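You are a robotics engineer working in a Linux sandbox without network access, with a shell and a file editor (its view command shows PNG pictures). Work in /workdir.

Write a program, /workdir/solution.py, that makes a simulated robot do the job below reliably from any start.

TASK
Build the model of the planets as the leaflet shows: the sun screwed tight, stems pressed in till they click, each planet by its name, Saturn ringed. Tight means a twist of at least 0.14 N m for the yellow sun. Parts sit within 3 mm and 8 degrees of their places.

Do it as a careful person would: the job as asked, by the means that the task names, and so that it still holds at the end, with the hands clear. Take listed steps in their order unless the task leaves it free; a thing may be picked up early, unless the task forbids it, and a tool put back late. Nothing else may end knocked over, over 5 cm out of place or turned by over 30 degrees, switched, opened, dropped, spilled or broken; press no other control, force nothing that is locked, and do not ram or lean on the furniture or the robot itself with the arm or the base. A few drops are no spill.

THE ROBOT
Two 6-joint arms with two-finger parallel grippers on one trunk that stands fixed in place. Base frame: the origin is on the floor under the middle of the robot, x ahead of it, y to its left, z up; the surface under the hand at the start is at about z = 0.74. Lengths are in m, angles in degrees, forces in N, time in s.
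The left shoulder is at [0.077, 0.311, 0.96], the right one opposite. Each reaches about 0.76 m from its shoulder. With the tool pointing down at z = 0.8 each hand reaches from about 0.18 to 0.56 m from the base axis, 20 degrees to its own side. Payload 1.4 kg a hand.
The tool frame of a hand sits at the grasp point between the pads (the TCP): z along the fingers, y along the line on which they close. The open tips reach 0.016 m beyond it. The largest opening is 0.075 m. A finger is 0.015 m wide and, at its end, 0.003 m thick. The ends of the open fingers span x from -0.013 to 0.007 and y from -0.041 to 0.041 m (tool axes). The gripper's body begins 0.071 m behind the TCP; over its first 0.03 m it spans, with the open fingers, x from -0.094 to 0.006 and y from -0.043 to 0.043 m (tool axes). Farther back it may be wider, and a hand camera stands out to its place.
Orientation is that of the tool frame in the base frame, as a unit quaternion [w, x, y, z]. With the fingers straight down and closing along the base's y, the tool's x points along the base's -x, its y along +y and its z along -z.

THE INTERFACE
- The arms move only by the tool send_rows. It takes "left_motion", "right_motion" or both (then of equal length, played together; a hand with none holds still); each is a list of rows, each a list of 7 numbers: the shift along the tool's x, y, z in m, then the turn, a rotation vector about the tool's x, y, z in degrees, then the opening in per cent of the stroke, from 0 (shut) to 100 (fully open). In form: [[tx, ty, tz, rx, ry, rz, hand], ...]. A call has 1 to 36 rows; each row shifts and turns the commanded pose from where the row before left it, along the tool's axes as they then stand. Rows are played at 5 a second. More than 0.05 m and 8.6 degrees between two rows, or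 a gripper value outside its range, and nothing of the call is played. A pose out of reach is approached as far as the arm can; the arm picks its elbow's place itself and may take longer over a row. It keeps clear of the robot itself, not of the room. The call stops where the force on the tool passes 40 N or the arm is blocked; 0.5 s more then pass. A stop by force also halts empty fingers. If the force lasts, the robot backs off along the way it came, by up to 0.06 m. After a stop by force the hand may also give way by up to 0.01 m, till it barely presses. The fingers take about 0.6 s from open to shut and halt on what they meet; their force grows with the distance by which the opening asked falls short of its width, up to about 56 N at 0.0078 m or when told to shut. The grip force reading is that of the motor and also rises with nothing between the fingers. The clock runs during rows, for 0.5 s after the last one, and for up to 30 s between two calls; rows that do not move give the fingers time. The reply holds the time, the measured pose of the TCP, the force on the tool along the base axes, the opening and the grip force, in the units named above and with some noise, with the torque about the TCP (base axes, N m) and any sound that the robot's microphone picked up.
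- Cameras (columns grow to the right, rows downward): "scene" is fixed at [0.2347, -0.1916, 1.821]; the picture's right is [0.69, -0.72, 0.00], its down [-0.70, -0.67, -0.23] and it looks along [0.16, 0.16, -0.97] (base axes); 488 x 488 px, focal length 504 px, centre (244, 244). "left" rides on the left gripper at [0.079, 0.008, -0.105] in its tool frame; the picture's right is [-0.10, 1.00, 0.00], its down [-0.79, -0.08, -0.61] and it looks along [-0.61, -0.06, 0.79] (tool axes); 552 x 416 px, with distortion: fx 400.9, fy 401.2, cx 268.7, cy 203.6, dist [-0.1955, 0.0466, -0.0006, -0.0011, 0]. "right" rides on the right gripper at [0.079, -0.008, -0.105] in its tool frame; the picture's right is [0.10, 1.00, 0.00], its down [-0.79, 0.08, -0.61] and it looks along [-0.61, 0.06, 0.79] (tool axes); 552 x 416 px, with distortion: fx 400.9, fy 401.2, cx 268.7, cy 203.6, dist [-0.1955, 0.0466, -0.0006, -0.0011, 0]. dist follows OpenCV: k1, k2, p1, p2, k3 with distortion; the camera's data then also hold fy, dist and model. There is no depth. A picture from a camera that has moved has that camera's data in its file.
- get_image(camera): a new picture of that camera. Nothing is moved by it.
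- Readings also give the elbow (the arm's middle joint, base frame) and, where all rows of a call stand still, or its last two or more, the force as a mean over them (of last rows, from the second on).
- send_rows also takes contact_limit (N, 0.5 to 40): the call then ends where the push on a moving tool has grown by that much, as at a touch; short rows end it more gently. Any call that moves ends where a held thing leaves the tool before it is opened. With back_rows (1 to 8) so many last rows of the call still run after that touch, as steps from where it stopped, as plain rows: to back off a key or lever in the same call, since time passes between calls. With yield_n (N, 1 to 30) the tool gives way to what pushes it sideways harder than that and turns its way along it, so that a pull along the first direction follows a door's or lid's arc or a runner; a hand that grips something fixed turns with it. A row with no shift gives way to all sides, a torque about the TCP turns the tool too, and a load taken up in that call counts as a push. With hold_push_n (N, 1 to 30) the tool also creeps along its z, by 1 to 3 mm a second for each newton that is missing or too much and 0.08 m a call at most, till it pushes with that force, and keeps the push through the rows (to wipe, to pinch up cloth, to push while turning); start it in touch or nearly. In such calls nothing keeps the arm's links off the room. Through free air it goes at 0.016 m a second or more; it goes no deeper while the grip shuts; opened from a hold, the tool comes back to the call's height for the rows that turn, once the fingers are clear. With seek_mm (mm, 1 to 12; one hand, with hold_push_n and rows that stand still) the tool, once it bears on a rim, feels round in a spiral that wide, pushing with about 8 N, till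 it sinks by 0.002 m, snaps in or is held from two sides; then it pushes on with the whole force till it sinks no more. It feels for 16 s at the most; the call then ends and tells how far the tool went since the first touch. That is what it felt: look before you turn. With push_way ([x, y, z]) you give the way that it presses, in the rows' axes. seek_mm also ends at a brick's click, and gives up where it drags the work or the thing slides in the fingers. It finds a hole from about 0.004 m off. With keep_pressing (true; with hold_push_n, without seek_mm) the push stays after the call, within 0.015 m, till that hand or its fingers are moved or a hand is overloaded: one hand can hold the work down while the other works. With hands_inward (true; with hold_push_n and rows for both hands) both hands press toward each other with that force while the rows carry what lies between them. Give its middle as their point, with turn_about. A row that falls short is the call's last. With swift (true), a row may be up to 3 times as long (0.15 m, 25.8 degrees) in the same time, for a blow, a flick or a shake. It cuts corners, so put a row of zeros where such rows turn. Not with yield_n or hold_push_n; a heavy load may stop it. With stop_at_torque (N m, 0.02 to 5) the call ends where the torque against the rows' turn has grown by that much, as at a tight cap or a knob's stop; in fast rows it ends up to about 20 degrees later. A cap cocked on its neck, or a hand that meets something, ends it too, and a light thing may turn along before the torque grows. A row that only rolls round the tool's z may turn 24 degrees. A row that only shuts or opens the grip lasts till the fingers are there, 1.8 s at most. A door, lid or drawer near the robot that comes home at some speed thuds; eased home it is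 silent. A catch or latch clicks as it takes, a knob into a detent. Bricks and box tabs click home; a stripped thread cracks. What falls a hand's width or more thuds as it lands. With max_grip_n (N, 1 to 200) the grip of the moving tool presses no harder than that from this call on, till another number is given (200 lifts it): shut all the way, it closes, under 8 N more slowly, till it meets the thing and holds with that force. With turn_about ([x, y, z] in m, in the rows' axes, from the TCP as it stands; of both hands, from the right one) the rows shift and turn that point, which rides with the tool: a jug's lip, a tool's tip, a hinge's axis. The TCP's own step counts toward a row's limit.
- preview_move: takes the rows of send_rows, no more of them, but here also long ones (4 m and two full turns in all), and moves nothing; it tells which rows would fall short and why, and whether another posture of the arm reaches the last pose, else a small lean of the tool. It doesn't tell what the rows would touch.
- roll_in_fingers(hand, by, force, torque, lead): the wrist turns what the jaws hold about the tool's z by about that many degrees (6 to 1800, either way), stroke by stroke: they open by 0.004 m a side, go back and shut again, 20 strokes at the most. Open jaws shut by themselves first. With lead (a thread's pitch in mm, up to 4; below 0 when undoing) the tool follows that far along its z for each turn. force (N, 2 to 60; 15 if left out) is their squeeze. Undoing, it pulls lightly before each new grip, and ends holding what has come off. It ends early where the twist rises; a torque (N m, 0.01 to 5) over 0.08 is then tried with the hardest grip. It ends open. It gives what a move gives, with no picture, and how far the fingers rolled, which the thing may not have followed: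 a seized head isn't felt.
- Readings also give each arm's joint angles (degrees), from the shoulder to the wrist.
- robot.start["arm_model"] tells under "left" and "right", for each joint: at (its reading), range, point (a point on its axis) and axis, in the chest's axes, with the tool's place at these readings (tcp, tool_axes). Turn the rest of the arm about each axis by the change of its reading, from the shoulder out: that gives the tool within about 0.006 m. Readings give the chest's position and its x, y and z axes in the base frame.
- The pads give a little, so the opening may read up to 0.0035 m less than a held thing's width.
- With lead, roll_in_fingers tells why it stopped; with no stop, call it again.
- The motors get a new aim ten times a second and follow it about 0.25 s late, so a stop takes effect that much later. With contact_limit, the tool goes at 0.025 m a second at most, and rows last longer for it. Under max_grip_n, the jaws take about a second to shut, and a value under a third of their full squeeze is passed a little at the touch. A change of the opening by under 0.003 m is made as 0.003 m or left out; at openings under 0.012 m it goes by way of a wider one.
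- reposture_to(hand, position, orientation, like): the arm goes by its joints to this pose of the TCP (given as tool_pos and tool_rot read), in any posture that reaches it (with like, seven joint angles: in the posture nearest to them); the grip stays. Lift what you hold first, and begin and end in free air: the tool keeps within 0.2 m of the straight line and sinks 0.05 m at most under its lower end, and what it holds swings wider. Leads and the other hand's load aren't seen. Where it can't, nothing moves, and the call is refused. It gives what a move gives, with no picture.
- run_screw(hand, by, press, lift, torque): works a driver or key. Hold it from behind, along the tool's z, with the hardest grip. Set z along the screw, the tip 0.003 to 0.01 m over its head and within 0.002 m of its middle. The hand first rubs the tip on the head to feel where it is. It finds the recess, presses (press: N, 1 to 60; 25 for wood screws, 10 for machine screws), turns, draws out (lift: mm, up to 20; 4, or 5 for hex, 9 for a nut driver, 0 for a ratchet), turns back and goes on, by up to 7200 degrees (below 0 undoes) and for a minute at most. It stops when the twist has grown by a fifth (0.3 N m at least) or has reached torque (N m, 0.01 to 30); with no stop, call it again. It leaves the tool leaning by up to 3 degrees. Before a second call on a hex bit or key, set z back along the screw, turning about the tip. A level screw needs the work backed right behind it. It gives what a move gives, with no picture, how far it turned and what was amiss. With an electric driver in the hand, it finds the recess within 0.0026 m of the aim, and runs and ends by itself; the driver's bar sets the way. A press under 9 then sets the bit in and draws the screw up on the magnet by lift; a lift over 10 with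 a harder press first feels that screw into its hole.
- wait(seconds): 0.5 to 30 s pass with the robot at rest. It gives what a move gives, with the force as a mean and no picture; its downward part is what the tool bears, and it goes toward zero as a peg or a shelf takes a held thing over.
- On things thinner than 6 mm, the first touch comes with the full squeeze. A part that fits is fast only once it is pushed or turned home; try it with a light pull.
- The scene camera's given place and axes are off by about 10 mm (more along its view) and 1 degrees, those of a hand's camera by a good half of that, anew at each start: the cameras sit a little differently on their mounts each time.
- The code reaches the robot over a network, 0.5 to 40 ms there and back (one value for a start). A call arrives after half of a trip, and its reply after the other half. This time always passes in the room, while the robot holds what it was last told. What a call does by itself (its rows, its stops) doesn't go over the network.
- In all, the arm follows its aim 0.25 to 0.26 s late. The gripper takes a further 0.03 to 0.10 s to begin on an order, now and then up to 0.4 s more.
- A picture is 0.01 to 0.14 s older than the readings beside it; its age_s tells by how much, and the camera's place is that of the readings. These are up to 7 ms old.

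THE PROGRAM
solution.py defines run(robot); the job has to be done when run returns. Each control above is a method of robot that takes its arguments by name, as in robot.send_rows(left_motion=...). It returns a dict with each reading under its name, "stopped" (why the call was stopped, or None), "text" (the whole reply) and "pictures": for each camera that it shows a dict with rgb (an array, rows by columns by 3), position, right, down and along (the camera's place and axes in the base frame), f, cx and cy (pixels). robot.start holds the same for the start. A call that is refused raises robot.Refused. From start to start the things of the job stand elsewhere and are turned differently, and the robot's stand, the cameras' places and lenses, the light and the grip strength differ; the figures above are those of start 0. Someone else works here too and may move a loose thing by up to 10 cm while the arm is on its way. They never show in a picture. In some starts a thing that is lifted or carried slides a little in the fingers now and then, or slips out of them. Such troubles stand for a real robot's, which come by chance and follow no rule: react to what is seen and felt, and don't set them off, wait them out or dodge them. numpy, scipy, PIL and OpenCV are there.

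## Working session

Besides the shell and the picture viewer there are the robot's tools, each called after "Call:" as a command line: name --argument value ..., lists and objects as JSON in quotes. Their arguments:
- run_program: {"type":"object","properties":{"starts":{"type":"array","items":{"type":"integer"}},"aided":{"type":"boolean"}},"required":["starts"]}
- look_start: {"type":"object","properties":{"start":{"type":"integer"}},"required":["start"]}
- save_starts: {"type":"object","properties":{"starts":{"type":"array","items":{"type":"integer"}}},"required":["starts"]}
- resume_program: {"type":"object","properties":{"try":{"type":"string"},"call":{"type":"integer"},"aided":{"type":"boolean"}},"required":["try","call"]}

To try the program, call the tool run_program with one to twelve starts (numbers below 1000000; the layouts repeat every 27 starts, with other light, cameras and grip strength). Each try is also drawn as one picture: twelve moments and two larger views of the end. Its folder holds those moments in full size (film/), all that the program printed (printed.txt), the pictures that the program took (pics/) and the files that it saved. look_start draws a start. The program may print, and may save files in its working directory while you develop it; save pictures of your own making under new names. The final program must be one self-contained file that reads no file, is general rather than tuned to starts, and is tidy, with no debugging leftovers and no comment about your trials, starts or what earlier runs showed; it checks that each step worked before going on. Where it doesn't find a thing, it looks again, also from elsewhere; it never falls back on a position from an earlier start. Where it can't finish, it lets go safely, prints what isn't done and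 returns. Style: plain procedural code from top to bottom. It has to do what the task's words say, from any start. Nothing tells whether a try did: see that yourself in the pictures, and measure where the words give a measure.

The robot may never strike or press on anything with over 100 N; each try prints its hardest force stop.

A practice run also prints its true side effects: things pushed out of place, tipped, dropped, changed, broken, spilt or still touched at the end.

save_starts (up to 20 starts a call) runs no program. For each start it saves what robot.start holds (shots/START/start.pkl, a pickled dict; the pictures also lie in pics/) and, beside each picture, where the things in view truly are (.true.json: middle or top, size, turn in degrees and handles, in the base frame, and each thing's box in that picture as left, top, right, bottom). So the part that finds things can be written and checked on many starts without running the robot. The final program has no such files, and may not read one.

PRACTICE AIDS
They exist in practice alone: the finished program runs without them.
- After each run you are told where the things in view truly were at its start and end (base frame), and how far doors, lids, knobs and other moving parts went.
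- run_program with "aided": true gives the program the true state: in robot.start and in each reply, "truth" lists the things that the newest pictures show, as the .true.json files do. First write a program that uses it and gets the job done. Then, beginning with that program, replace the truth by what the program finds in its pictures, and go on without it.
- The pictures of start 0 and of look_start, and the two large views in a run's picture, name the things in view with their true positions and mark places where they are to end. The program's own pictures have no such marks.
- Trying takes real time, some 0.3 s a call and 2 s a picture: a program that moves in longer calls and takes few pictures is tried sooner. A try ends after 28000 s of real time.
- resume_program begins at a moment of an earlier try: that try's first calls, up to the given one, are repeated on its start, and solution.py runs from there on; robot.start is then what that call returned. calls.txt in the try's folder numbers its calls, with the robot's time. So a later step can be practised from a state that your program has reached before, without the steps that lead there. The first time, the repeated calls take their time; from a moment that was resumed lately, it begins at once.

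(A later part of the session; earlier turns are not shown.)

```bash
cd /workdir/dev; cat m5_grip.py m6_drag.py
```

```text
# ------------------------------------------------------------ choosing a pose

PAD_MIDDLE = -0.003
STEEPEST = 54
HULL = np.vstack([BODY, CAMERA])


def room_maps(*without):
    """The relief, widened by three margins."""
    heights = relief(without)
    return [cv2.dilate(heights, disc(margin)) for margin in (0.002, 0.008, 0.016)]


def height_over(heights, points):
    return (points[:, 2] - heights[cells_of(points)]).min()


def clearances(tool, gaps, maps):
    """How far the hand could sink from this pose, with narrow margins and with wide ones."""
    tips, hull = place(tool, np.vstack([finger for gap in gaps for finger in fingers(gap)])), place(tool, HULL)
    return [min(height_over(maps[wide], tips), height_over(maps[wide + 1], hull) - 0.003) for wide in (0, 1)]


def guarded(hand, tool, force, point):
    """Whether the robot, which keeps its commands clear of its trunk, would cut this push short."""
    hull = place(pushing(hand, read_pose(hand, tool), -force * UP, point), HULL)
    return np.any((hull[:, 0] < 0.16) & (hull[:, 2] < SLAB_TOP))


def best_pose(hand, tools, gaps, maps, target, liked_tilt=14, force=0):
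    """The cost and the pose of the best of these tool poses that is in reach, touches nothing
    and can press on the target with this force."""
    options = []
    for tool in tools:
        room = min(joint_room(hand, tool), joint_room(hand, shifted(tool, 0.03 * UP)))
        if room < -8:
            continue
        narrow, wide = clearances(tool, gaps, maps)
        sight = np.linspace(place(tool, [0.079, 0, -0.105]), target, 40)[:-6]
        if narrow > 0:
            roll = wrap(heading_of(tool) - radial(hand, tool[:3, 3]))
            options.append((0.15 * abs(roll) + 12 * (wide < 0) + 12 * (height_over(maps[1], sight) < 0)
                            + 40 * (force and target[0] < 0.36 and guarded(hand, tool, force, target))
                            + 0.4 * abs(tilt_of(tool) - liked_tilt) + 0.5 * max(25 - room, 0), tool))
    for cost, tool in sorted(options, key=lambda option: option[0]):
        if reachable(hand, tool, 4) and reachable(hand, shifted(tool, 0.03 * UP), 2):
            return cost, tool
    return np.inf, None


def close_views(hand, point, headings):
    """Views of a point along each of these headings that is in reach, from as near as there is room."""
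    maps = room_maps()
    for heading in headings:
        for distance in (0.16, 0.2, 0.25):
            tools = [viewpoint(point, heading, tilt, distance) for tilt in range(0, 41, 10)]
            tools = [tool for tool in tools if clearances(tool, [STROKE], maps)[1] > 0.008]
            tool = best_pose(hand, tools, [STROKE], maps, point, liked_tilt=0)[1]
            if tool is not None:
                travel(hand, tool)
                yield look(hand)
                break


def all_round(hand, point, tilt, held):
    return [tool_pose(point, radial(hand, point) + roll, tilt, held) for roll in range(-110, 111, 10)]


def grip_of(part, tilt):
    """The height on the part at which the fingers take it, and that point in the tool frame."""
    if part.kind in STEM_BODY:
        return STEM_BODY[part.kind] - 0.009, np.array([PAD_MIDDLE, 0, 0.009])
    sink = 0.009 if part.kind == 'ring' else min(-part.shape.bottom - 0.0015, 0.013)
    beyond_middle = (sink - 0.008 * np.sin(np.radians(abs(tilt)))) / np.cos(np.radians(tilt))
    return 0.0, np.array([PAD_MIDDLE, 0, 0.016 - np.clip(beyond_middle, 0.003, 0.010)])


def gaps_for(part):
    """The fingers' gap when they hold this part, and when they pass it."""
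    return 2 * part.shape.radius, min(2 * part.shape.radius + 0.014, STROKE)


def seating_force(part):
    return 26 if part.kind in STEM_BODY else 10


def plan_transfer(part, seat, without=()):
    """The hand and the pose with which to take a standing part so that it can be set on `seat`.
    If the part leans, the fingers are to straighten it."""
    take_maps, set_maps = room_maps(part), room_maps(part, *without)
    for hand in sorted(HANDS, key=lambda hand: norm((part.frame[:3, 3] - shoulder(hand))[:2])):
        plans = []
        for tilt in range(0, 46, 5):
            height, held = grip_of(part, tilt)
            here, there = place(part.frame, height * UP), seat + height * UP
            tools = [tool for tool in all_round(hand, here, tilt, held)
                     if abs(part.frame[:3, 2] @ level(heading_of(tool))) < 0.12]
            cost, tool = best_pose(hand, tools, gaps_for(part), take_maps, here)
            if tool is not None:
                cost += best_pose(hand, all_round(hand, there, tilt, held), gaps_for(part), set_maps, seat,
                                  force=seating_force(part))[0]
                plans.append((cost, tool))
        cost, tool = min(plans, key=lambda plan: plan[0], default=(np.inf, None))
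        if cost < np.inf:
            return hand, tool
    raise Failed(f'no hand can bring the {part.kind} part to its place')


# --------------------------------------------------------- taking and holding

def carry(hand):
    """Move the held part's pose along with the tool."""
    part, tool = S.held[hand], tool_now(hand)
    way = tool @ inverse(part.carrier)
    turn = np.kron(np.eye(2), way[:3, :3])
    part.frame, part.doubt, part.carrier = way @ part.frame, turn @ part.doubt @ turn.T, tool
    return part


def play_in_fingers(hand, turn, shift):
    """The covariance of a slip: turns about the tool's axes and shifts along them."""
    axes = np.kron(np.eye(2), tool_now(hand)[:3, :3])
    return axes @ spread_of(turn, shift) @ axes.T


def check_hold(hand):
    part = carry(hand)
    if gap_now(hand) < 2 * part.shape.radius - 0.009:
        raise Failed(f'the {part.kind} part slipped out of the fingers')
    return part


def watch(hand):
    """A new view, from which the held part's pose in the fingers is brought up to date."""
    view, part = look(hand), check_hold(hand)
    slip = play_in_fingers(hand, (0.01, 0.1, 0.01), (0.001, 0.0003, 0.001)) + spread_of(0, (0, 0, 0.004))
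    fit, slid = [refit(view, part, part.doubt + play) for play in (play_in_fingers(hand, 0.001, 0.0001), slip)]
    if fit is None or slid is not None and slid.quality > fit.quality + 0.12:
        fit = slid
    if fit is not None:
        part.frame, part.doubt = fit.frame, fit.doubt
    return view


def relax(hand):
    """Take back the push that the command has built up."""
    follow(hand, [reading(hand)], 0.01, rest=1)


def locate(view, part):
    """Bring the pose of a part or a hole up to date from this view, by way of what it stands on."""
    if part.kind == 'rack hole':
        return see_racks(view, part) or hole_is_empty(view, part)
    seen = part.state == 'placed' and see_board(view)
    if seen:
        pin(part, part.spot)
    return track(view, part) or seen


def come_to(hand, part, tool, opening, heights):
    """Bring the open fingers down to `tool`, which is kept in its place on the part as
    views on the way show it. Returns the pose that they came to."""
    planned, offset, seen = middle_of(part), tool[:3, 3] - middle_of(part), 0
    S.opening[hand] = opening
    travel(hand, shifted(tool, heights[0] * UP))
    for height in heights[1:] + (0,):
        seen += locate(look(hand), part)
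        if not seen or norm(middle_of(part) - planned) > 0.014:
            raise Failed(f'the {part.kind} part is not where it was')
        tool = pose(tool[:3, :3], middle_of(part) + offset)
        if not move(hand, shifted(tool, height * UP), 0.008):
            raise Failed(f'the hand was stopped on its way to the {part.kind} part')
        settle(hand, shifted(tool, height * UP), 0.001 if height == 0 else 0.002, 3)
    return tool


def take(hand, part, tool, gaps, force):
    """Come down on the part and shut the fingers on it. As their motion shakes the arm,
    it is put right once more when they are nearly there."""
    tool = come_to(hand, part, shifted(tool, -0.0015 * UP), gaps[1], (0.05, 0.02))
    grip(hand, gaps[0] + 0.005)
    settle(hand, tool, 0.0007, 4)
    grip(hand, 0, force)
    send(hand, [np.zeros(6)] * 2)
    if abs(gap_now(hand) + 0.001 - gaps[0]) > 0.004:
        raise Failed(f'the {part.kind} part was missed')
    part.state, part.carrier, part.tilt, S.held[hand] = 'held', tool_now(hand), tilt_of(tool), part
    across = part.carrier[:3, 1]
    if part.kind in STEM_BODY and gaps[0] < 0.013:
        part.frame = turned(part.frame, (across @ part.frame[:3, 2]) * np.cross(across, part.frame[:3, 2]), middle_of(part))
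    part.frame = shifted(part.frame, across * (across @ (part.carrier[:3, 3] - middle_of(part))))
    part.doubt = part.doubt + play_in_fingers(hand, 0.01, (0.0003, 0.0005, 0.0003))
    rise(hand, 0.04)


def let_go(hand):
    """Open the fingers just clear of the part."""
    part = carry(hand)
    part.state, part.seen_from, S.held[hand] = 'loose', None, None
    part.doubt = part.doubt + spread_of(0.02, 0.001)
    grip(hand, gap_now(hand) + 0.015)
    return part


def rise(hand, height):
    """Go straight up, as far as the reach allows."""
    tool = tool_now(hand)
    while height > 0.01 and not reachable(hand, shifted(tool, height * UP), 0.5):
        height -= 0.005
    return move(hand, shifted(tool, height * UP), 0.008)


# -------------------------------------------------------------------- fitting

# Places round a seat at which a part is tried: millimetres, and degrees from the camera's line of sight.
TRIES = [(0, 0), (0, 0), (1.5, 0), (1.5, 180), (1.5, 90), (1.5, 270), (3, 0), (3, 180),
         (2.7, 45), (2.7, 135), (2.7, 225), (2.7, 315), (4.5, 0), (4.5, 180)]


def tool_over(hand, point, heading=None):
    """The tool pose that holds its part at this point, as upright as the camera's room allows."""
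    part, tool = carry(hand), tool_now(hand)
    tool = axis_pose(point, UP) @ inverse(axis_pose(part.frame[:3, 3], part.frame[:3, 2])) @ tool
    tool = turned(tool, np.radians(max(tilt_of(tool) - STEEPEST, 0)) * tool[:3, 1], point)
    if heading is not None:
        tool = turned(tool, np.radians(heading - heading_of(tool)) * UP, point)
    return tool


def bring(hand, target, seat_height):
    """Carry the held part high over its seat on `target`, see that this is still there, and come nearer."""
    for _ in range(3):
        part, seat = check_hold(hand), target.frame[:3, 3] + seat_height * UP
        tools = [tool_over(hand, seat, radial(hand, seat) + roll) for roll in range(-110, 111, 10)]
        tool = best_pose(hand, tools, gaps_for(part), room_maps(target), seat + part.shape.bottom * UP,
                         force=seating_force(part))[1]
        if tool is None:
            break
        height = max(TRAVEL_HEIGHT, relief().max() + tool[2, 3] - seat[2] - part.shape.bottom + 0.03)
        if target.state == 'placed':
            lookout = viewpoint(target.frame[:3, 3], heading_of(tool), 0, 0.3)
            travel(hand, raised(hand, lookout, height), height)
            if not see_board(watch(hand)):
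                find_board(hand)
            pin(target, target.spot)
        if norm(target.frame[:3, 3] + seat_height * UP - seat) < 0.008:
            return travel(hand, shifted(tool, 0.045 * UP), height)
    raise Failed(f'the {S.held[hand].kind} part cannot be brought to its place')


def foot_of(part):
    return place(part.frame, part.shape.bottom * UP)


def miss_of(hand, target, height):
    """The way from the held part's foot to the point at this height over the target."""
    return target.frame[:3, 3] + height * UP - foot_of(carry(hand))


def at_ease(hand):
    """The command under which the tool stays where it is and presses on nothing."""
    return shifted(S.ease, reading(hand)[:3, 3])


def sight(hand, target):
    """Measure the held part and its target in a new view; False if it doesn't show the target."""
    return locate(watch(hand), target)


def hover(hand, target, rim):
    """Bring the held part down, upright, till its foot is close over the rim of its seat."""
    seen = 0
    for height in (0.025, 0.011):
        seen += sight(hand, target)
        if not seen and height < 0.02:
            raise Failed(f'the place for the {S.held[hand].kind} part is not in sight')
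        tool = tool_over(hand, target.frame[:3, 3] + (rim + height - S.held[hand].shape.bottom) * UP)
        follow(hand, [read_pose(hand, tool) @ inverse(reading(hand)) @ S.command[hand]], 0.005, rest=1)


def steer(hand, target, rim, offset=0):
    """Lower the foot to the rim in short steps, each of which centres it better, and note
    by how much the command leads the tool in free air."""
    leads, close = [], 0
    for step in range(24):
        if step % 3 == 0:
            sight(hand, target)
        miss = miss_of(hand, target, rim) + offset
        close += miss[2] > -0.0025
        if not close or not leads:
            leads.append(S.command[hand][:3, 3] - reading(hand)[:3, 3])
        if miss[2] > -0.0003 or close > 5:
            break
        wide = norm(miss[:2]) > 0.0007 - 0.3 * miss[2]
        nudge(hand, np.r_[np.clip(0.6 * miss[:2], -0.003, 0.003), 0 if wide else -0.002])
    S.ease = pose(S.command[hand][:3, :3], np.mean(leads, 0))


def push(hand, base, force, sway=0.0):
    """From the command `base`, press the held part down with this force, and with
    a sideways force that circles and grows to `sway`."""
    foot = base[:3, 3] + foot_of(carry(hand)) - tool_now(hand)[:3, 3]
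    steps = np.arange(34 if sway else 1)
    sideways = np.interp(steps, [0, 1, 29, 33], [0, 0.3 * sway, sway, 0])[:, None] * level(36 * steps)
    return follow(hand, [pushing(hand, base, side - force * UP, foot) for side in sideways],
                  0.014 if sway else 0.006, rest=1)


def has_sunk(hand, target, rim, depth, offset):
    """Follow the held part as it gives way, and tell whether it has sunk this deep into its seat."""
    if 0.003 < miss_of(hand, target, rim)[2] < depth + 0.001:
        push(hand, at_ease(hand), 4)
    sight(hand, target)
    miss = miss_of(hand, target, rim)
    return miss[2] > depth and norm((miss + offset / 2)[:2]) < max(0.6 * depth, 0.002) + norm(offset) / 2


def insert(hand, target, rim, depth):
    """Bring the held part's foot to this depth under the rim of its seat, trying round the seat if need be."""
    S.heard = ''
    hover(hand, target, rim)
    heading = heading_of(tool_now(hand))
    for distance, angle in TRIES:
        offset = 0.001 * distance * level(heading + angle)
        steer(hand, target, rim, offset)
        base = at_ease(hand)
        if norm((miss_of(hand, target, rim) + offset)[:2]) < 0.002:
            for force, sway in ((4, 0), (5, 3)):
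                push(hand, base, force, sway)
                if has_sunk(hand, target, rim, depth, offset):
                    return
        follow(hand, [at_ease(hand), shifted(base, 0.011 * UP)], 0.005, rest=1)
    raise Failed(f'the {S.held[hand].kind} part did not go into its place')


def ease_off(hand):
    follow(hand, [at_ease(hand)], 0.006, rest=1)


def seat_part(hand, target, rim, depth, pushes):
    """Press the held part on into its seat, with one of these pushes after the other, till it is this deep."""
    for force, sway in pushes:
        push(hand, at_ease(hand), force, sway)
        sight(hand, target)
        if miss_of(hand, target, rim)[2] > depth:
            break
    deep = miss_of(hand, target, rim)[2] > depth - 0.001
    ease_off(hand)
    if not deep:
        raise Failed(f'the {S.held[hand].kind} part did not go all the way into its place')


def press_home(hand):
    """Press the held part down, harder and harder, till it clicks; False if it doesn't."""
    for force in (4, 5):
        push(hand, at_ease(hand), force)
    base, foot = at_ease(hand), foot_of(carry(hand))
    for force in range(8, 33, 3):
        if clicked() or not push(hand, base, force) or norm((foot_of(carry(hand)) - foot)[:2]) > 0.006:
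            break
    follow(hand, [base], 0.006, rest=1)
    return clicked()


def clicked():
    return 'snap' in S.heard or 'click' in S.heard


# ------------------------------------------------- drawing the board into reach

TRAIL = 0.26


def board_points(posts, yaws, points):
    """Where these points of the board lie for each place of its post and each yaw."""
    along, across = level(yaws)[..., None, :2], level(yaws + 90)[..., None, :2]
    return posts[..., None, :] + (points[:, :1] - POST[0]) * along + points[:, 1:2] * across


def awkwardness(posts, yaws):
    """How badly the holes and the post lie for the two hands."""
    spots = board_points(posts, yaws, np.array(list(HOLES.values()) + [POST[:2]]))
    left, right = [norm(spots - shoulder(hand)[:2]) for hand in HANDS]
    excess = np.concatenate([left[..., :-1] - 0.51, right[..., :-1] - 0.52, 3 * (left[..., -1:] - 0.46),
                             2 * (0.285 - spots[..., :-1, 0]), 2 * (0.24 - spots[..., -1:, 0]),
                             0.24 - left, 0.24 - right], -1)
    return 100 * norm(np.maximum(excess, 0))


def trailing_turn(strokes, yaws):
    """By how many degrees the board turns when its post is moved by this much."""
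    return -np.degrees((strokes[..., :2] * level(yaws + 90)[..., :2]).sum(-1) / TRAIL)


def plan_drag(price):
    """The first stroke of the best way for the post, behind which the board trails;
    None where no way is worth this price a stroke."""
    heights = ground()
    for part in S.parts:
        if part.state != 'placed':
            heights[cells_of(place(part.frame, part.shape.skin))] = CLUTTER_TOP
    free = np.float32(ndimage.distance_transform_edt(heights < TABLE + 0.002) * CELL)
    sides = np.linspace(-1, 1, 19)
    edge = BOARD_HALF * np.vstack([np.c_[sides, side + 0 * sides] for side in (-1, 1)]
                                  + [np.c_[side + 0 * sides, sides][2:-2:2] for side in (-1, 1)])
    strokes = np.vstack([length * level(np.arange(0, 360, 22.5)) for length in (0.045, 0.09)])
    posts, yaws = place(S.board, POST)[None, :2], np.array([bearing(S.board[:3, 0])])
    start_room = free[cells_of(board_points(posts, yaws, edge))].min()
    best, plan = awkwardness(posts, yaws)[0] - 1, None
    costs, firsts, visited = np.zeros(1), np.arange(len(strokes))[None], [-1]
    for _ in range(8):
        steps = np.tile(strokes[:, :2] / 3, (len(posts), 1))
        posts, yaws, costs = [np.repeat(column, len(strokes), 0) for column in (posts, yaws, costs + price)]
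        for _ in range(3):
            posts, yaws = posts + steps, yaws + trailing_turn(steps, yaws)
            room = free[cells_of(board_points(posts, yaws, edge))].min(1)
            costs += 60 * np.maximum(min(start_room + 0.005, 0.02) - room, 0) + 20 * (room < min(start_room, 0.006))
        costs += 20 * (posts[:, 0] < 0.235) + 20 * (norm(np.abs(posts) - shoulder('left')[:2]) > 0.6)
        totals, firsts = costs + awkwardness(posts, yaws), firsts.ravel()
        if totals.min() < best:
            best, plan = totals.min(), strokes[firsts[totals.argmin()]]
        order = np.argsort(costs)
        cells, index = np.unique((np.round(np.c_[posts / 0.025, yaws / 7]) @ [1e6, 1e3, 1])[order], return_index=True)
        kept = order[index][~np.isin(cells, visited) & (costs[order[index]] + price < best)]
        kept, visited = kept[np.argsort(totals[kept])[:1200]], np.r_[visited, cells]
        if not len(kept):
            break
        posts, yaws, costs, firsts = posts[kept], yaws[kept], costs[kept], np.repeat(firsts[kept], len(strokes))
    return plan


def trailing(stroke):
    """The motions of the board, one after the other, while its post is moved by this stroke."""
    post, yaw, turn = place(S.board, POST), bearing(S.board[:3, 0]), 0
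    count = 1 + int(norm(stroke) / 0.008)
    for step in range(1, count + 1):
        turn += trailing_turn(stroke / count, yaw + turn)
        yield shifted(turned(np.eye(4), np.radians(turn) * UP, post), stroke * step / count)


def drag_post(stroke):
    """Take the post, or the sun that is screwed to it, and move it by this stroke."""
    post, motions = S.placed['post'], list(trailing(stroke))
    handle, height, ahead, gaps = ((S.placed['sun'], 0, 0.004, (0.054, 0.072)) if 'sun' in S.placed
                                   else (post, 0.019, 0.011, (0.014, 0.04)))
    point, held, maps = place(handle.frame, height * UP), [PAD_MIDDLE, 0, ahead], room_maps(post, handle)
    plans = []
    for hand in HANDS:
        for tilt in range(0, 56, 5):
            tools = [tool for tool in all_round(hand, point, tilt, held)[6:-6]
                     if joint_room(hand, shifted(motions[-1] @ tool, 0.2 * stroke)) > 5
                     and clearances(motions[-1] @ tool, gaps[:1], maps)[0] > 0]
            cost, tool = best_pose(hand, tools, gaps, maps, point)
            plans.append((cost + 8 * (hand != S.hand), hand, tool))
    _, hand, tool = min(plans, key=lambda plan: plan[0])
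    if tool is None:
        raise Failed('the board lies out of reach')
    use(hand)
    come_to(hand, handle, tool, gaps[1], (0.04, 0.015))
    grip(hand, 0)
    start = tool_now(hand)
    free = follow_on(hand, [read_pose(hand, motion @ start) for motion in [np.eye(4)] + motions])
    for _ in range(2):
        lag = (motions[-1] @ start - tool_now(hand))[:3, 3]
        free = free and nudge(hand, np.clip(lag, -0.02, 0.02), 0.008)
    relax(hand)
    set_board(flattened(tool_now(hand) @ inverse(start) @ S.board), None)
    grip(hand, gaps[1])
    rise(hand, 0.04)
    S.opening[hand] = STROKE
    chart(find_board(hand))


def bring_board_near():
    """Draw the board to where the hands reach its holes well. The sun, if it served as
    the handle, is then to be tightened again."""
    for count in range(12):
        stroke = None if 'loose sun' in S.placed else plan_drag(0.8 + 0.2 * count + 6 * ('sun' in S.placed))
        if stroke is None:
            break
        drag_post(stroke)
    if count and 'sun' in S.placed:
        S.placed['loose sun'] = S.placed.pop('sun')
```

```bash
cd /workdir/dev; cat m6_lying.py m7_build.py m8_begin.py
```

```text
# --------------------------------------------------------------- a lying stem

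SLANTS = (-35, -32)
SLANT_GRIP = 0.021


def tip_hold(tilt):
    """The point of the tool that holds the axis of a lying stem, with the fingertips just off the floor."""
    return np.array([PAD_MIDDLE + 0.00012 * tilt, 0, 0.0108 + 0.00007 * abs(tilt)])


def slant_pick(hand, point, heading, maps):
    """The pose that takes a lying stem at this point of its axis, leaning toward its foot; or None."""
    tools = [tool_pose(point, heading, tilt, tip_hold(tilt)) for tilt in SLANTS]
    return best_pose(hand, tools, (0.012, 0.026), maps, point, liked_tilt=SLANTS[0])[1]


def clear_spots(hand, near, maps):
    """Places on the bare table, the best first, where a stem that lies across the arm's way
    can be taken from both ends."""
    free = ndimage.distance_transform_edt(maps[0] < TABLE + 0.002) * CELL
    spots = [shoulder(hand) * [1, 1, 0] + reach * level(angle) + (TABLE + 0.006) * UP
             for reach in np.arange(0.22, 0.43, 0.02) for angle in range(-70, 71, 5)]
    for spot in sorted(spots, key=lambda spot: 0.1 * norm(spot - near) - min(free[cells_of(spot)], 0.08)):
        if free[cells_of(spot)] > 0.04 and all(
                slant_pick(hand, spot, radial(hand, spot) + side, maps) is not None for side in (-90, 90)):
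            yield spot


def put_down(hand, rolls):
    """Set what the hand holds gently on a clear place of the table, leaning as it was taken."""
    part, now, maps = carry(hand), tool_now(hand), room_maps()
    middle = middle_of(part)
    leaning = turned(now, np.radians(tilt_of(now) - part.tilt) * now[:3, 1], middle)
    lowest = place(leaning, np.vstack([place(inverse(now) @ part.frame, part.shape.skin), FINGER]))[:, 2].min()
    for spot, roll in ((spot, roll) for spot in clear_spots(hand, middle, maps) for roll in rolls):
        tool = turned(leaning, np.radians(radial(hand, spot) + roll - heading_of(leaning)) * UP, middle)
        tool = shifted(tool, np.r_[(spot - middle)[:2], TABLE + 0.0005 - lowest])
        if reachable(hand, tool, 4) and clearances(tool, gaps_for(part), maps)[0] > -0.002:
            travel(hand, shifted(tool, 0.015 * UP))
            move(hand, tool, 0.004)
            settle(hand, tool, 0.0015, 3)
            let_go(hand)
            return rise(hand, 0.03)
    raise Failed('there is no clear place on the table')


def lying_grips(hand, stem):
    """The poses and widths with which to take a stem where it lies, the best first: across its body,
    across a pin, with the fingertips over a rim, or end to end. Beside a rim the hand keeps
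    to one side, and at worst the slanted back of a finger may brush it."""
    middle, maps, plans = middle_of(stem), room_maps(stem), []
    half, length = STEM_BODY[stem.kind] / 2, stem.shape.top - stem.shape.bottom
    ways = [(300 * abs(shift), 0, 0.012, shift, 0) for shift in (0, -0.006, 0.006, -0.012, 0.012)]
    ways += [(10, 0, 0.0055, half + 0.011, 0), (16, 0, 0.0055, -half - 0.016, 0)]
    ways += [(14, 0, 0.012, 0, 0.006)] * int(floor_at(middle) == TRAY_FLOOR)
    ways += [(30, 90, length, shift, 0) for shift in (0, 0.003) if length < STROKE - 0.01]
    for penalty, turn, width, shift, lift in ways:
        options = []
        for extra, aside, brush in ((0, 0, 0), (4, 0.003, 0), (4, -0.003, 0), (12, 0.003, 0.008), (12, -0.003, 0.008)):
            tools = [tool_pose(middle + shift * level(heading) + aside * level(heading + 90) + lift * UP,
                               heading, tilt, tip_hold(tilt))
                     for heading in bearing(stem.frame[:3, 2]) + turn + np.array([0, 180])
                     for tilt in range(-10, 31, 10) if abs(tilt * shift) < 0.13]
            cost, tool = best_pose(hand, tools, [width + 0.01 - brush, width - brush], maps, middle, liked_tilt=0)
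            options.append((cost + penalty + extra, tool, width))
        plans.append(min(options, key=lambda option: option[0]))
    return [plan[1:] for plan in sorted(plans, key=lambda plan: plan[0]) if plan[0] < np.inf]


def lay_out(hand, stem):
    """Move a lying stem to a clear place, across the arm's way."""
    grips = lying_grips(hand, stem)
    if not grips:
        raise Failed('the loose stem cannot be taken where it lies')
    tool, width = grips[S.setbacks % min(len(grips), 3)]
    take(hand, stem, tool, (width, width + 0.01), 20)
    across = np.copysign(90, wrap(heading_of(tool) - radial(hand, tool[:3, 3])))
    put_down(hand, [0] if width > 0.012 else [across, -across])
    forget(stem)
    return search(stem.kind)


def examine(hand, stem):
    """Measure a lying stem from its sides. True if its pins, of which the foot is the longer, can be told apart."""
    middle, axis = middle_of(stem), stem.frame[:3, 2]
    guesses = [new_part(stem.kind, axis_pose(middle - STEM_BODY[stem.kind] / 2 * way, way), 0.05, 0.003)
               for way in (axis, -axis)]
    S.opening[hand] = STROKE
    views = list(close_views(hand, middle, bearing(axis) + np.array([60, 90, 120, -120, -90, -60])))
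    forget(stem)
    worths = [sum(track(view, guess) * guess.quality for view in views) for guess in guesses]
    if max(worths) == 0:
        raise Failed('the loose stem is not where it was')
    vars(stem).update(vars(guesses[np.argmax(worths)]))
    if abs(lean_of(stem.frame) - 90) < 5:
        stem.frame = shifted(stem.frame, (floor_at(middle_of(stem)) + 0.006 - middle_of(stem)[2]) * UP)
    S.parts.append(stem)
    return min(worths) < 0.9 * max(worths)


def take_lying(hand, stem):
    """Take a lying stem with the fingers leaning far toward its foot."""
    for _ in range(3):
        if examine(hand, stem) and floor_at(middle_of(stem)) == TABLE and lean_of(stem.frame) < 93:
            point = place(stem.frame, SLANT_GRIP * UP)
            tool = slant_pick(hand, point, bearing(stem.frame[:3, 2]), room_maps(stem))
            if tool is not None:
                return take(hand, stem, tool, gaps_for(stem), 200)
        stem = lay_out(hand, stem)
    raise Failed('the loose stem could not be taken')


def empty_rack_hole(hand, kind, tilt, height):
    """The empty hole of this kind's rack that has the most room for a hand that leans so at this height."""
    maps, plans = room_maps(), []
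    for index in range(len(RACK_HOLES) if S.tray is not None else 0):
        point = rack_hole(kind, index)[:3, 3]
        if all(part.state == 'held' or norm((middle_of(part) - point)[:2]) > 0.015 for part in S.parts):
            tools = all_round(hand, point + height * UP, tilt, tip_hold(SLANTS[0]))
            plans.append((best_pose(hand, tools, (0.012, 0.026), maps, point)[0] + 3 * index, index))
    cost, index = min(plans, default=(np.inf, None))
    if cost == np.inf:
        raise Failed('there is no free hole in the racks')
    return new_part('rack hole', rack_hole(kind, index), 0.01, 0.003)


def put_in_rack(hand, hole):
    bring(hand, hole, 0)
    insert(hand, hole, 0, 0.006)
    seat_part(hand, hole, 0, 0.009, [(5, 0), (5, 2), (5, 3), (7, 3)])
    stem = let_go(hand)
    rise(hand, 0.035)
    stem.frame, stem.doubt, stem.state = axis_pose(hole.frame[:3, 3], UP), spread_of(0.03, 0.002), 'racked'


def stand_up(stem):
    """Stand a lying stem in its rack, from where it can be taken like the others."""
    hand = 'left'
    use(hand)
    hole = empty_rack_hole(hand, stem.kind, STEEPEST, SLANT_GRIP)
    views = close_views(hand, hole.frame[:3, 3], radial(hand, hole.frame[:3, 3]) + np.array([-45, 45, 0]))
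    if not sum(hole_is_empty(view, hole) for view in views):
        raise Failed('the rack is not where it was')
    take_lying(hand, stem)
    put_in_rack(hand, hole)


# ------------------------------------------------------------------- building

def next_part(kind):
    """A part of this kind that is yet to be built in."""
    parts = [part for state in ('racked', 'loose') for part in S.parts if (part.kind, part.state) == (kind, state)]
    S.wanted = parts[0] if parts else search(kind)
    return S.wanted


def fetch(kind, target, seat_height):
    """Take a part of this kind and carry it to a place over its seat on `target`; returns the hand."""
    part = next_part(kind)
    if kind in STEM_BODY and part.state == 'loose':
        stand_up(part)
        part = next_part(kind)
    hand, tool = plan_transfer(part, target.frame[:3, 3] + seat_height * UP, [target])
    use(hand)
    take(hand, part, tool, gaps_for(part), 20 if kind == 'ring' else 200)
    watch(hand)
    bring(hand, target, seat_height)
    return hand


def shows(view, part):
    """Whether this view shows the part in its place on the board."""
    doubt = 0.0015 if see_board(view) else 0.0035
    probe = new_part(part.kind, part.frame, 0.03, doubt, 'placed')
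    return track(view, probe) and norm((probe.frame - part.frame)[:3, 3]) < 2 * doubt and lean_of(probe.frame) < 7


def confirm(hand, name, views=()):
    """Check in these views, or else in new ones, that this part is in its place; forget it if it isn't."""
    part = S.placed[name]
    close = close_views(hand, middle_of(part), radial(hand, middle_of(part)) + np.array([0, 50, -50, 95, -95]))
    wide = views_of(hand, (middle_of(part) + S.board[:3, 3]) / 2, [(0, 10, 0.28), (60, 10, 0.28), (-60, 10, 0.28)])
    if not any(shows(view, part) for view in chain(views, close, wide)):
        forget(S.placed.pop(name))
        raise Failed(f'{name} is not in its place')


def leave(hand, name, spot):
    """Let go of the held part at this spot of the board, lift the hand and check that the part stays."""
    S.placed[name] = pin(let_go(hand), spot)
    rise(hand, 0.035)
    confirm(hand, name, [look(hand)])


def set_stem(name, kind):
    target = pin(new_part('hole', np.eye(4)), hole(name))
    hand = fetch(kind, target, 0)
    insert(hand, target, 0, 0.0065)
    if not press_home(hand):
        raise Failed(f'the stem for {name} did not click')
    leave(hand, name + ' stem', hole(name))


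def set_planet(name):
    stem = S.placed[name + ' stem']
    seat = STEM_BODY[stem.kind] - SHAPES[name].bottom
    hand = fetch(name, stem, seat)
    insert(hand, stem, stem.shape.top, 0.0055)
    seat_part(hand, stem, stem.shape.top, 0.0065, [(8, 0), (8, 2), (12, 0), (16, 0)])
    leave(hand, name, stem.spot + seat * UP)


def set_ring():
    saturn = S.placed['Saturn']
    hand = fetch('ring', saturn, 0.002)
    hover(hand, saturn, 0.008)
    steer(hand, saturn, 0.006)
    seat_part(hand, saturn, 0, -0.0015, [(2.5, 0), (3, 1.5), (4, 2)])
    leave(hand, 'ring', saturn.spot + 0.002 * UP)


def set_sun():
    post = S.placed['post']
    hand = fetch('sun', post, SUN_LOOSE)
    insert(hand, post, post.shape.top, 0.003)
    seat_part(hand, post, post.shape.top, 0.0035, [(5, 0), (5, 2)])
    leave(hand, 'loose sun', POST + SUN_LOOSE * UP)


# ----------------------------------------------------------- screwing the sun

def round_sun(hand, sun, roll):
    """The pose of the upright hand round the sun."""
    centre = sun.frame[:3, 3]
    return tool_pose(centre, radial(hand, centre) + roll, 0, (PAD_MIDDLE, 0, 0.004))


def roll_round(hand, sun, first, last, rest=0):
    """Roll the hand about the sun's axis; returns the torque against a clockwise turn."""
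    rolls = np.linspace(first, last, 2 + int(abs(last - first) / 6.5))
    if not follow_on(hand, [read_pose(hand, round_sun(hand, sun, roll)) for roll in rolls], rest):
        raise Failed('the hand was stopped at the sun')
    return S.reply[hand + '_ft_torque'][2]


def measure_sun(hand, sun):
    """Bring the sun's height on its post up to date from a new view."""
    view = look(hand)
    probe = new_part('sun', sun.frame, 0.01, 0.003, 'placed')
    before = sun.frame[:3, 3]
    if see_board(view) and track(view, probe):
        height = place(inverse(S.board), probe.frame[:3, 3])[2]
        pin(sun, POST + np.clip(height, SUN_TIGHT, SUN_LOOSE) * UP)
    if norm(sun.frame[:3, 3] - before) > 0.008:
        raise Failed('the sun is not where it was')


def take_sun(hand, sun, first, last, force):
    """Roll the open hand back from `first` to `last` and shut it on the sun, pressing a little."""
    roll_round(hand, sun, first, last, 1)
    measure_sun(hand, sun)
    settle(hand, round_sun(hand, sun, last), 0.001, 3)
    grip(hand, 0, force)
    if abs(gap_now(hand) - 2 * sun.shape.radius) > 0.005:
        raise Failed('the sun was missed')
    nudge(hand, -0.002 * UP)


def release_sun(hand):
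    relax(hand)
    grip(hand, 0.072)


def turn_sun(hand, sun, first, last, step, limit):
    """Turn the held sun step by step till the torque passes the limit. Returns the last roll and the torques."""
    roll, torques = first, []
    while abs(last - roll) > 0.5 and max(torques, default=0) < limit:
        start, roll = roll, roll + np.clip(last - roll, -step, step)
        torques.append(roll_round(hand, sun, start, roll, 2 * (step < 5)))
    release_sun(hand)
    return roll, torques


def screw_sun():
    """Run the sun down in a grip that slips at its seat, then tighten it to twice the torque asked."""
    fresh = 'loose sun' not in S.placed
    if fresh:
        set_sun()
    sun = S.placed['loose sun']
    hand = max(HANDS, key=lambda hand: min(joint_room(hand, round_sun(hand, sun, roll)) for roll in (-60, 0, 60)))
    use(hand)
    if not fresh:
        confirm(hand, 'loose sun')
    come_to(hand, sun, round_sun(hand, sun, 0), 0.072, (0.05, 0.02))
    pin(sun, sun.spot)
    roll, running = 0, [0.07] * 3
    for _ in range(22):
        take_sun(hand, sun, roll, 105, 8)
        free = np.median(running)
        roll, torques = turn_sun(hand, sun, 105, -105, 30, free + 0.12)
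        running += torques
        if torques[-1] < free + 0.12:
            continue
        start = max(roll, -40)
        take_sun(hand, sun, roll, start, 25)
        if sun.spot[2] > SUN_TIGHT + 0.003:
            roll = turn_sun(hand, sun, start, 105, 210, np.inf)[0]
            continue
        roll, torques = turn_sun(hand, sun, start, start - 45, 1.2, free + 0.28)
        if torques[-1] >= free + 0.28:
            rise(hand, 0.05)
            S.placed['sun'] = pin(S.placed.pop('loose sun'), POST + SUN_TIGHT * UP)
            return
    raise Failed('the sun did not come tight')


# -------------------------------------------------------------------- the job

def begin(robot):
    S.robot, S.reply, S.heard = robot, robot.start, ''
    S.command = {hand: reading(hand) for hand in HANDS}
    S.opening = {hand: STROKE for hand in HANDS}
    S.held = {hand: None for hand in HANDS}
    S.errors = {hand: np.zeros(len(ERROR_SPREAD)) for hand in HANDS}
    S.mount, S.cast = {}, {}
    for hand in HANDS:
        picture = robot.start['pictures'][hand]
        u, _, v = np.linalg.svd(np.array([picture['right'], picture['down'], picture['along']]).T)
        S.mount[hand] = inverse(reading(hand)) @ pose(u @ v, picture['position'])
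    S.views, S.sightings, S.fingertips, S.epoch = [], [], {}, 0
    S.board, S.board_seen_from, S.tray = flat_pose(0.46, 0.07, 0), None, None
    S.placed = {'post': pin(new_part('post', np.eye(4)), POST)}
    S.parts, S.last_seen, S.wanted, S.setbacks, S.hand = [], {}, None, 0, 'left'


def survey_with(hand):
    """Views of the board and of this hand's half of the table. The first time, they calibrate the hand."""
    use(hand)
    S.opening[hand] = STROKE
    if hand in S.fingertips:
        S.views.append(find_board(hand))
    else:
        calibrate(hand)
    views = list(survey(hand))
    S.views += views
    if hand not in S.fingertips:
        S.fingertips[hand] = views[0], fingertip_pixels([view for view in S.views if view.hand == hand])
        fit_errors()
    return views


def take_stock():
    """Find the board and the parts that are not built in, and map the table."""
    for part in [part for part in S.parts if part.state != 'placed']:
        forget(part)
    S.bare, S.low = np.zeros(GRID.shape[:2], bool), np.zeros(GRID.shape[:2], bool)
    right, left = survey_with('right'), survey_with('left')
    S.parts = [pin(S.placed['post'], POST)] + [part for part in S.parts if part.kind != 'post']
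    close, kinds = find_tray(left), ['sun', 'ring', *ROWS, *HOLES]
    for kind in kinds:
        for _ in range(still_needed(kind)):
            if kind in HOLES:
                adopt(right, kind)
            elif kind in ROWS or not adopt(close, kind):
                adopt(close + left, kind)
    for view in S.views + close:
        chart(view)
    S.views.clear()
    for kind in kinds:
        with suppress(Failed):
            for _ in range(still_needed(kind)):
                search(kind)


def set_aside(hand):
    """Put what the hand holds where it can be taken again: a stem in its rack, else on the table."""
    part = S.held[hand]
    if part.kind in STEM_BODY and lean_of(part.frame) < 20:
        try:
            tool = tool_now(hand)
            return put_in_rack(hand, empty_rack_hole(hand, part.kind, tilt_of(tool), (tool - part.frame)[2, 3]))
        except Failed:
            rise(hand, 0.04)
    put_down(hand, [0, 90, -90])


def free_hands():
    """Lift the hands clear, and empty them."""
    for hand in HANDS:
        relax(hand)
        if S.held[hand] is not None and gap_now(hand) < 0.003:
            let_go(hand)
        if S.held[hand] is None:
            grip(hand, max(S.opening[hand], gap_now(hand) + 0.012))
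        rise(hand, 0.04 * (tool_now(hand)[2, 3] < 0.88))
        if S.held[hand] is not None:
            set_aside(hand)


def persist(step, *arguments):
    """Do a step. After a setback look anew, in turn for its part and at everything, and try again."""
    for attempt in range(8):
        try:
            if attempt:
                free_hands()
                if S.wanted is not None and S.wanted.state == 'loose':
                    forget(S.wanted)
                if attempt % 2 == 0 and step is not take_stock:
                    take_stock()
                    bring_board_near()
            step(*arguments)
            return True
        except (Failed, S.robot.Refused, ValueError) as setback:
            S.setbacks += 1
            print('Setback:', setback)
    return False


def steps():
    """The leaflet's steps in their order: what each one places, on what, and how."""
    yield 'sun', 'post', screw_sun
    for kind, names in ROWS.items():
        for name in names:
            yield name + ' stem', 'post', set_stem, name, kind
    for name in ROWS['long']:
        yield name, name + ' stem', set_planet, name
    yield 'ring', 'Saturn', set_ring
    for name in ROWS['short']:
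        yield name, name + ' stem', set_planet, name


def inspect():
    """Look the model over once more; parts that are not in their places are forgotten."""
    hand = 'right'
    use(hand)
    S.opening[hand] = STROKE
    views = list(views_of(hand, S.board[:3, 3], [(0, 15, 0.3), (45, 15, 0.28), (-45, 15, 0.28)]))
    for name in ('ring', *HOLES):
        if name in S.placed:
            confirm(hand, name, views)


def undone():
    return [name for name, *_ in steps() if name not in S.placed]


def leave_table():
    free_hands()
    for hand in HANDS:
        park(hand)


def run(robot):
    begin(robot)
    if persist(take_stock):
        persist(bring_board_near)
        for _ in range(2):
            for name, base, *step in steps():
                if name not in S.placed and base in S.placed and not persist(*step):
                    persist(free_hands)
            persist(inspect)
            if not undone():
                break
    if not persist(leave_table):
        print('The hands could not be cleared.')
    print('Not done: ' + ', '.join(undone()) if undone() else 'The model is built.')
```

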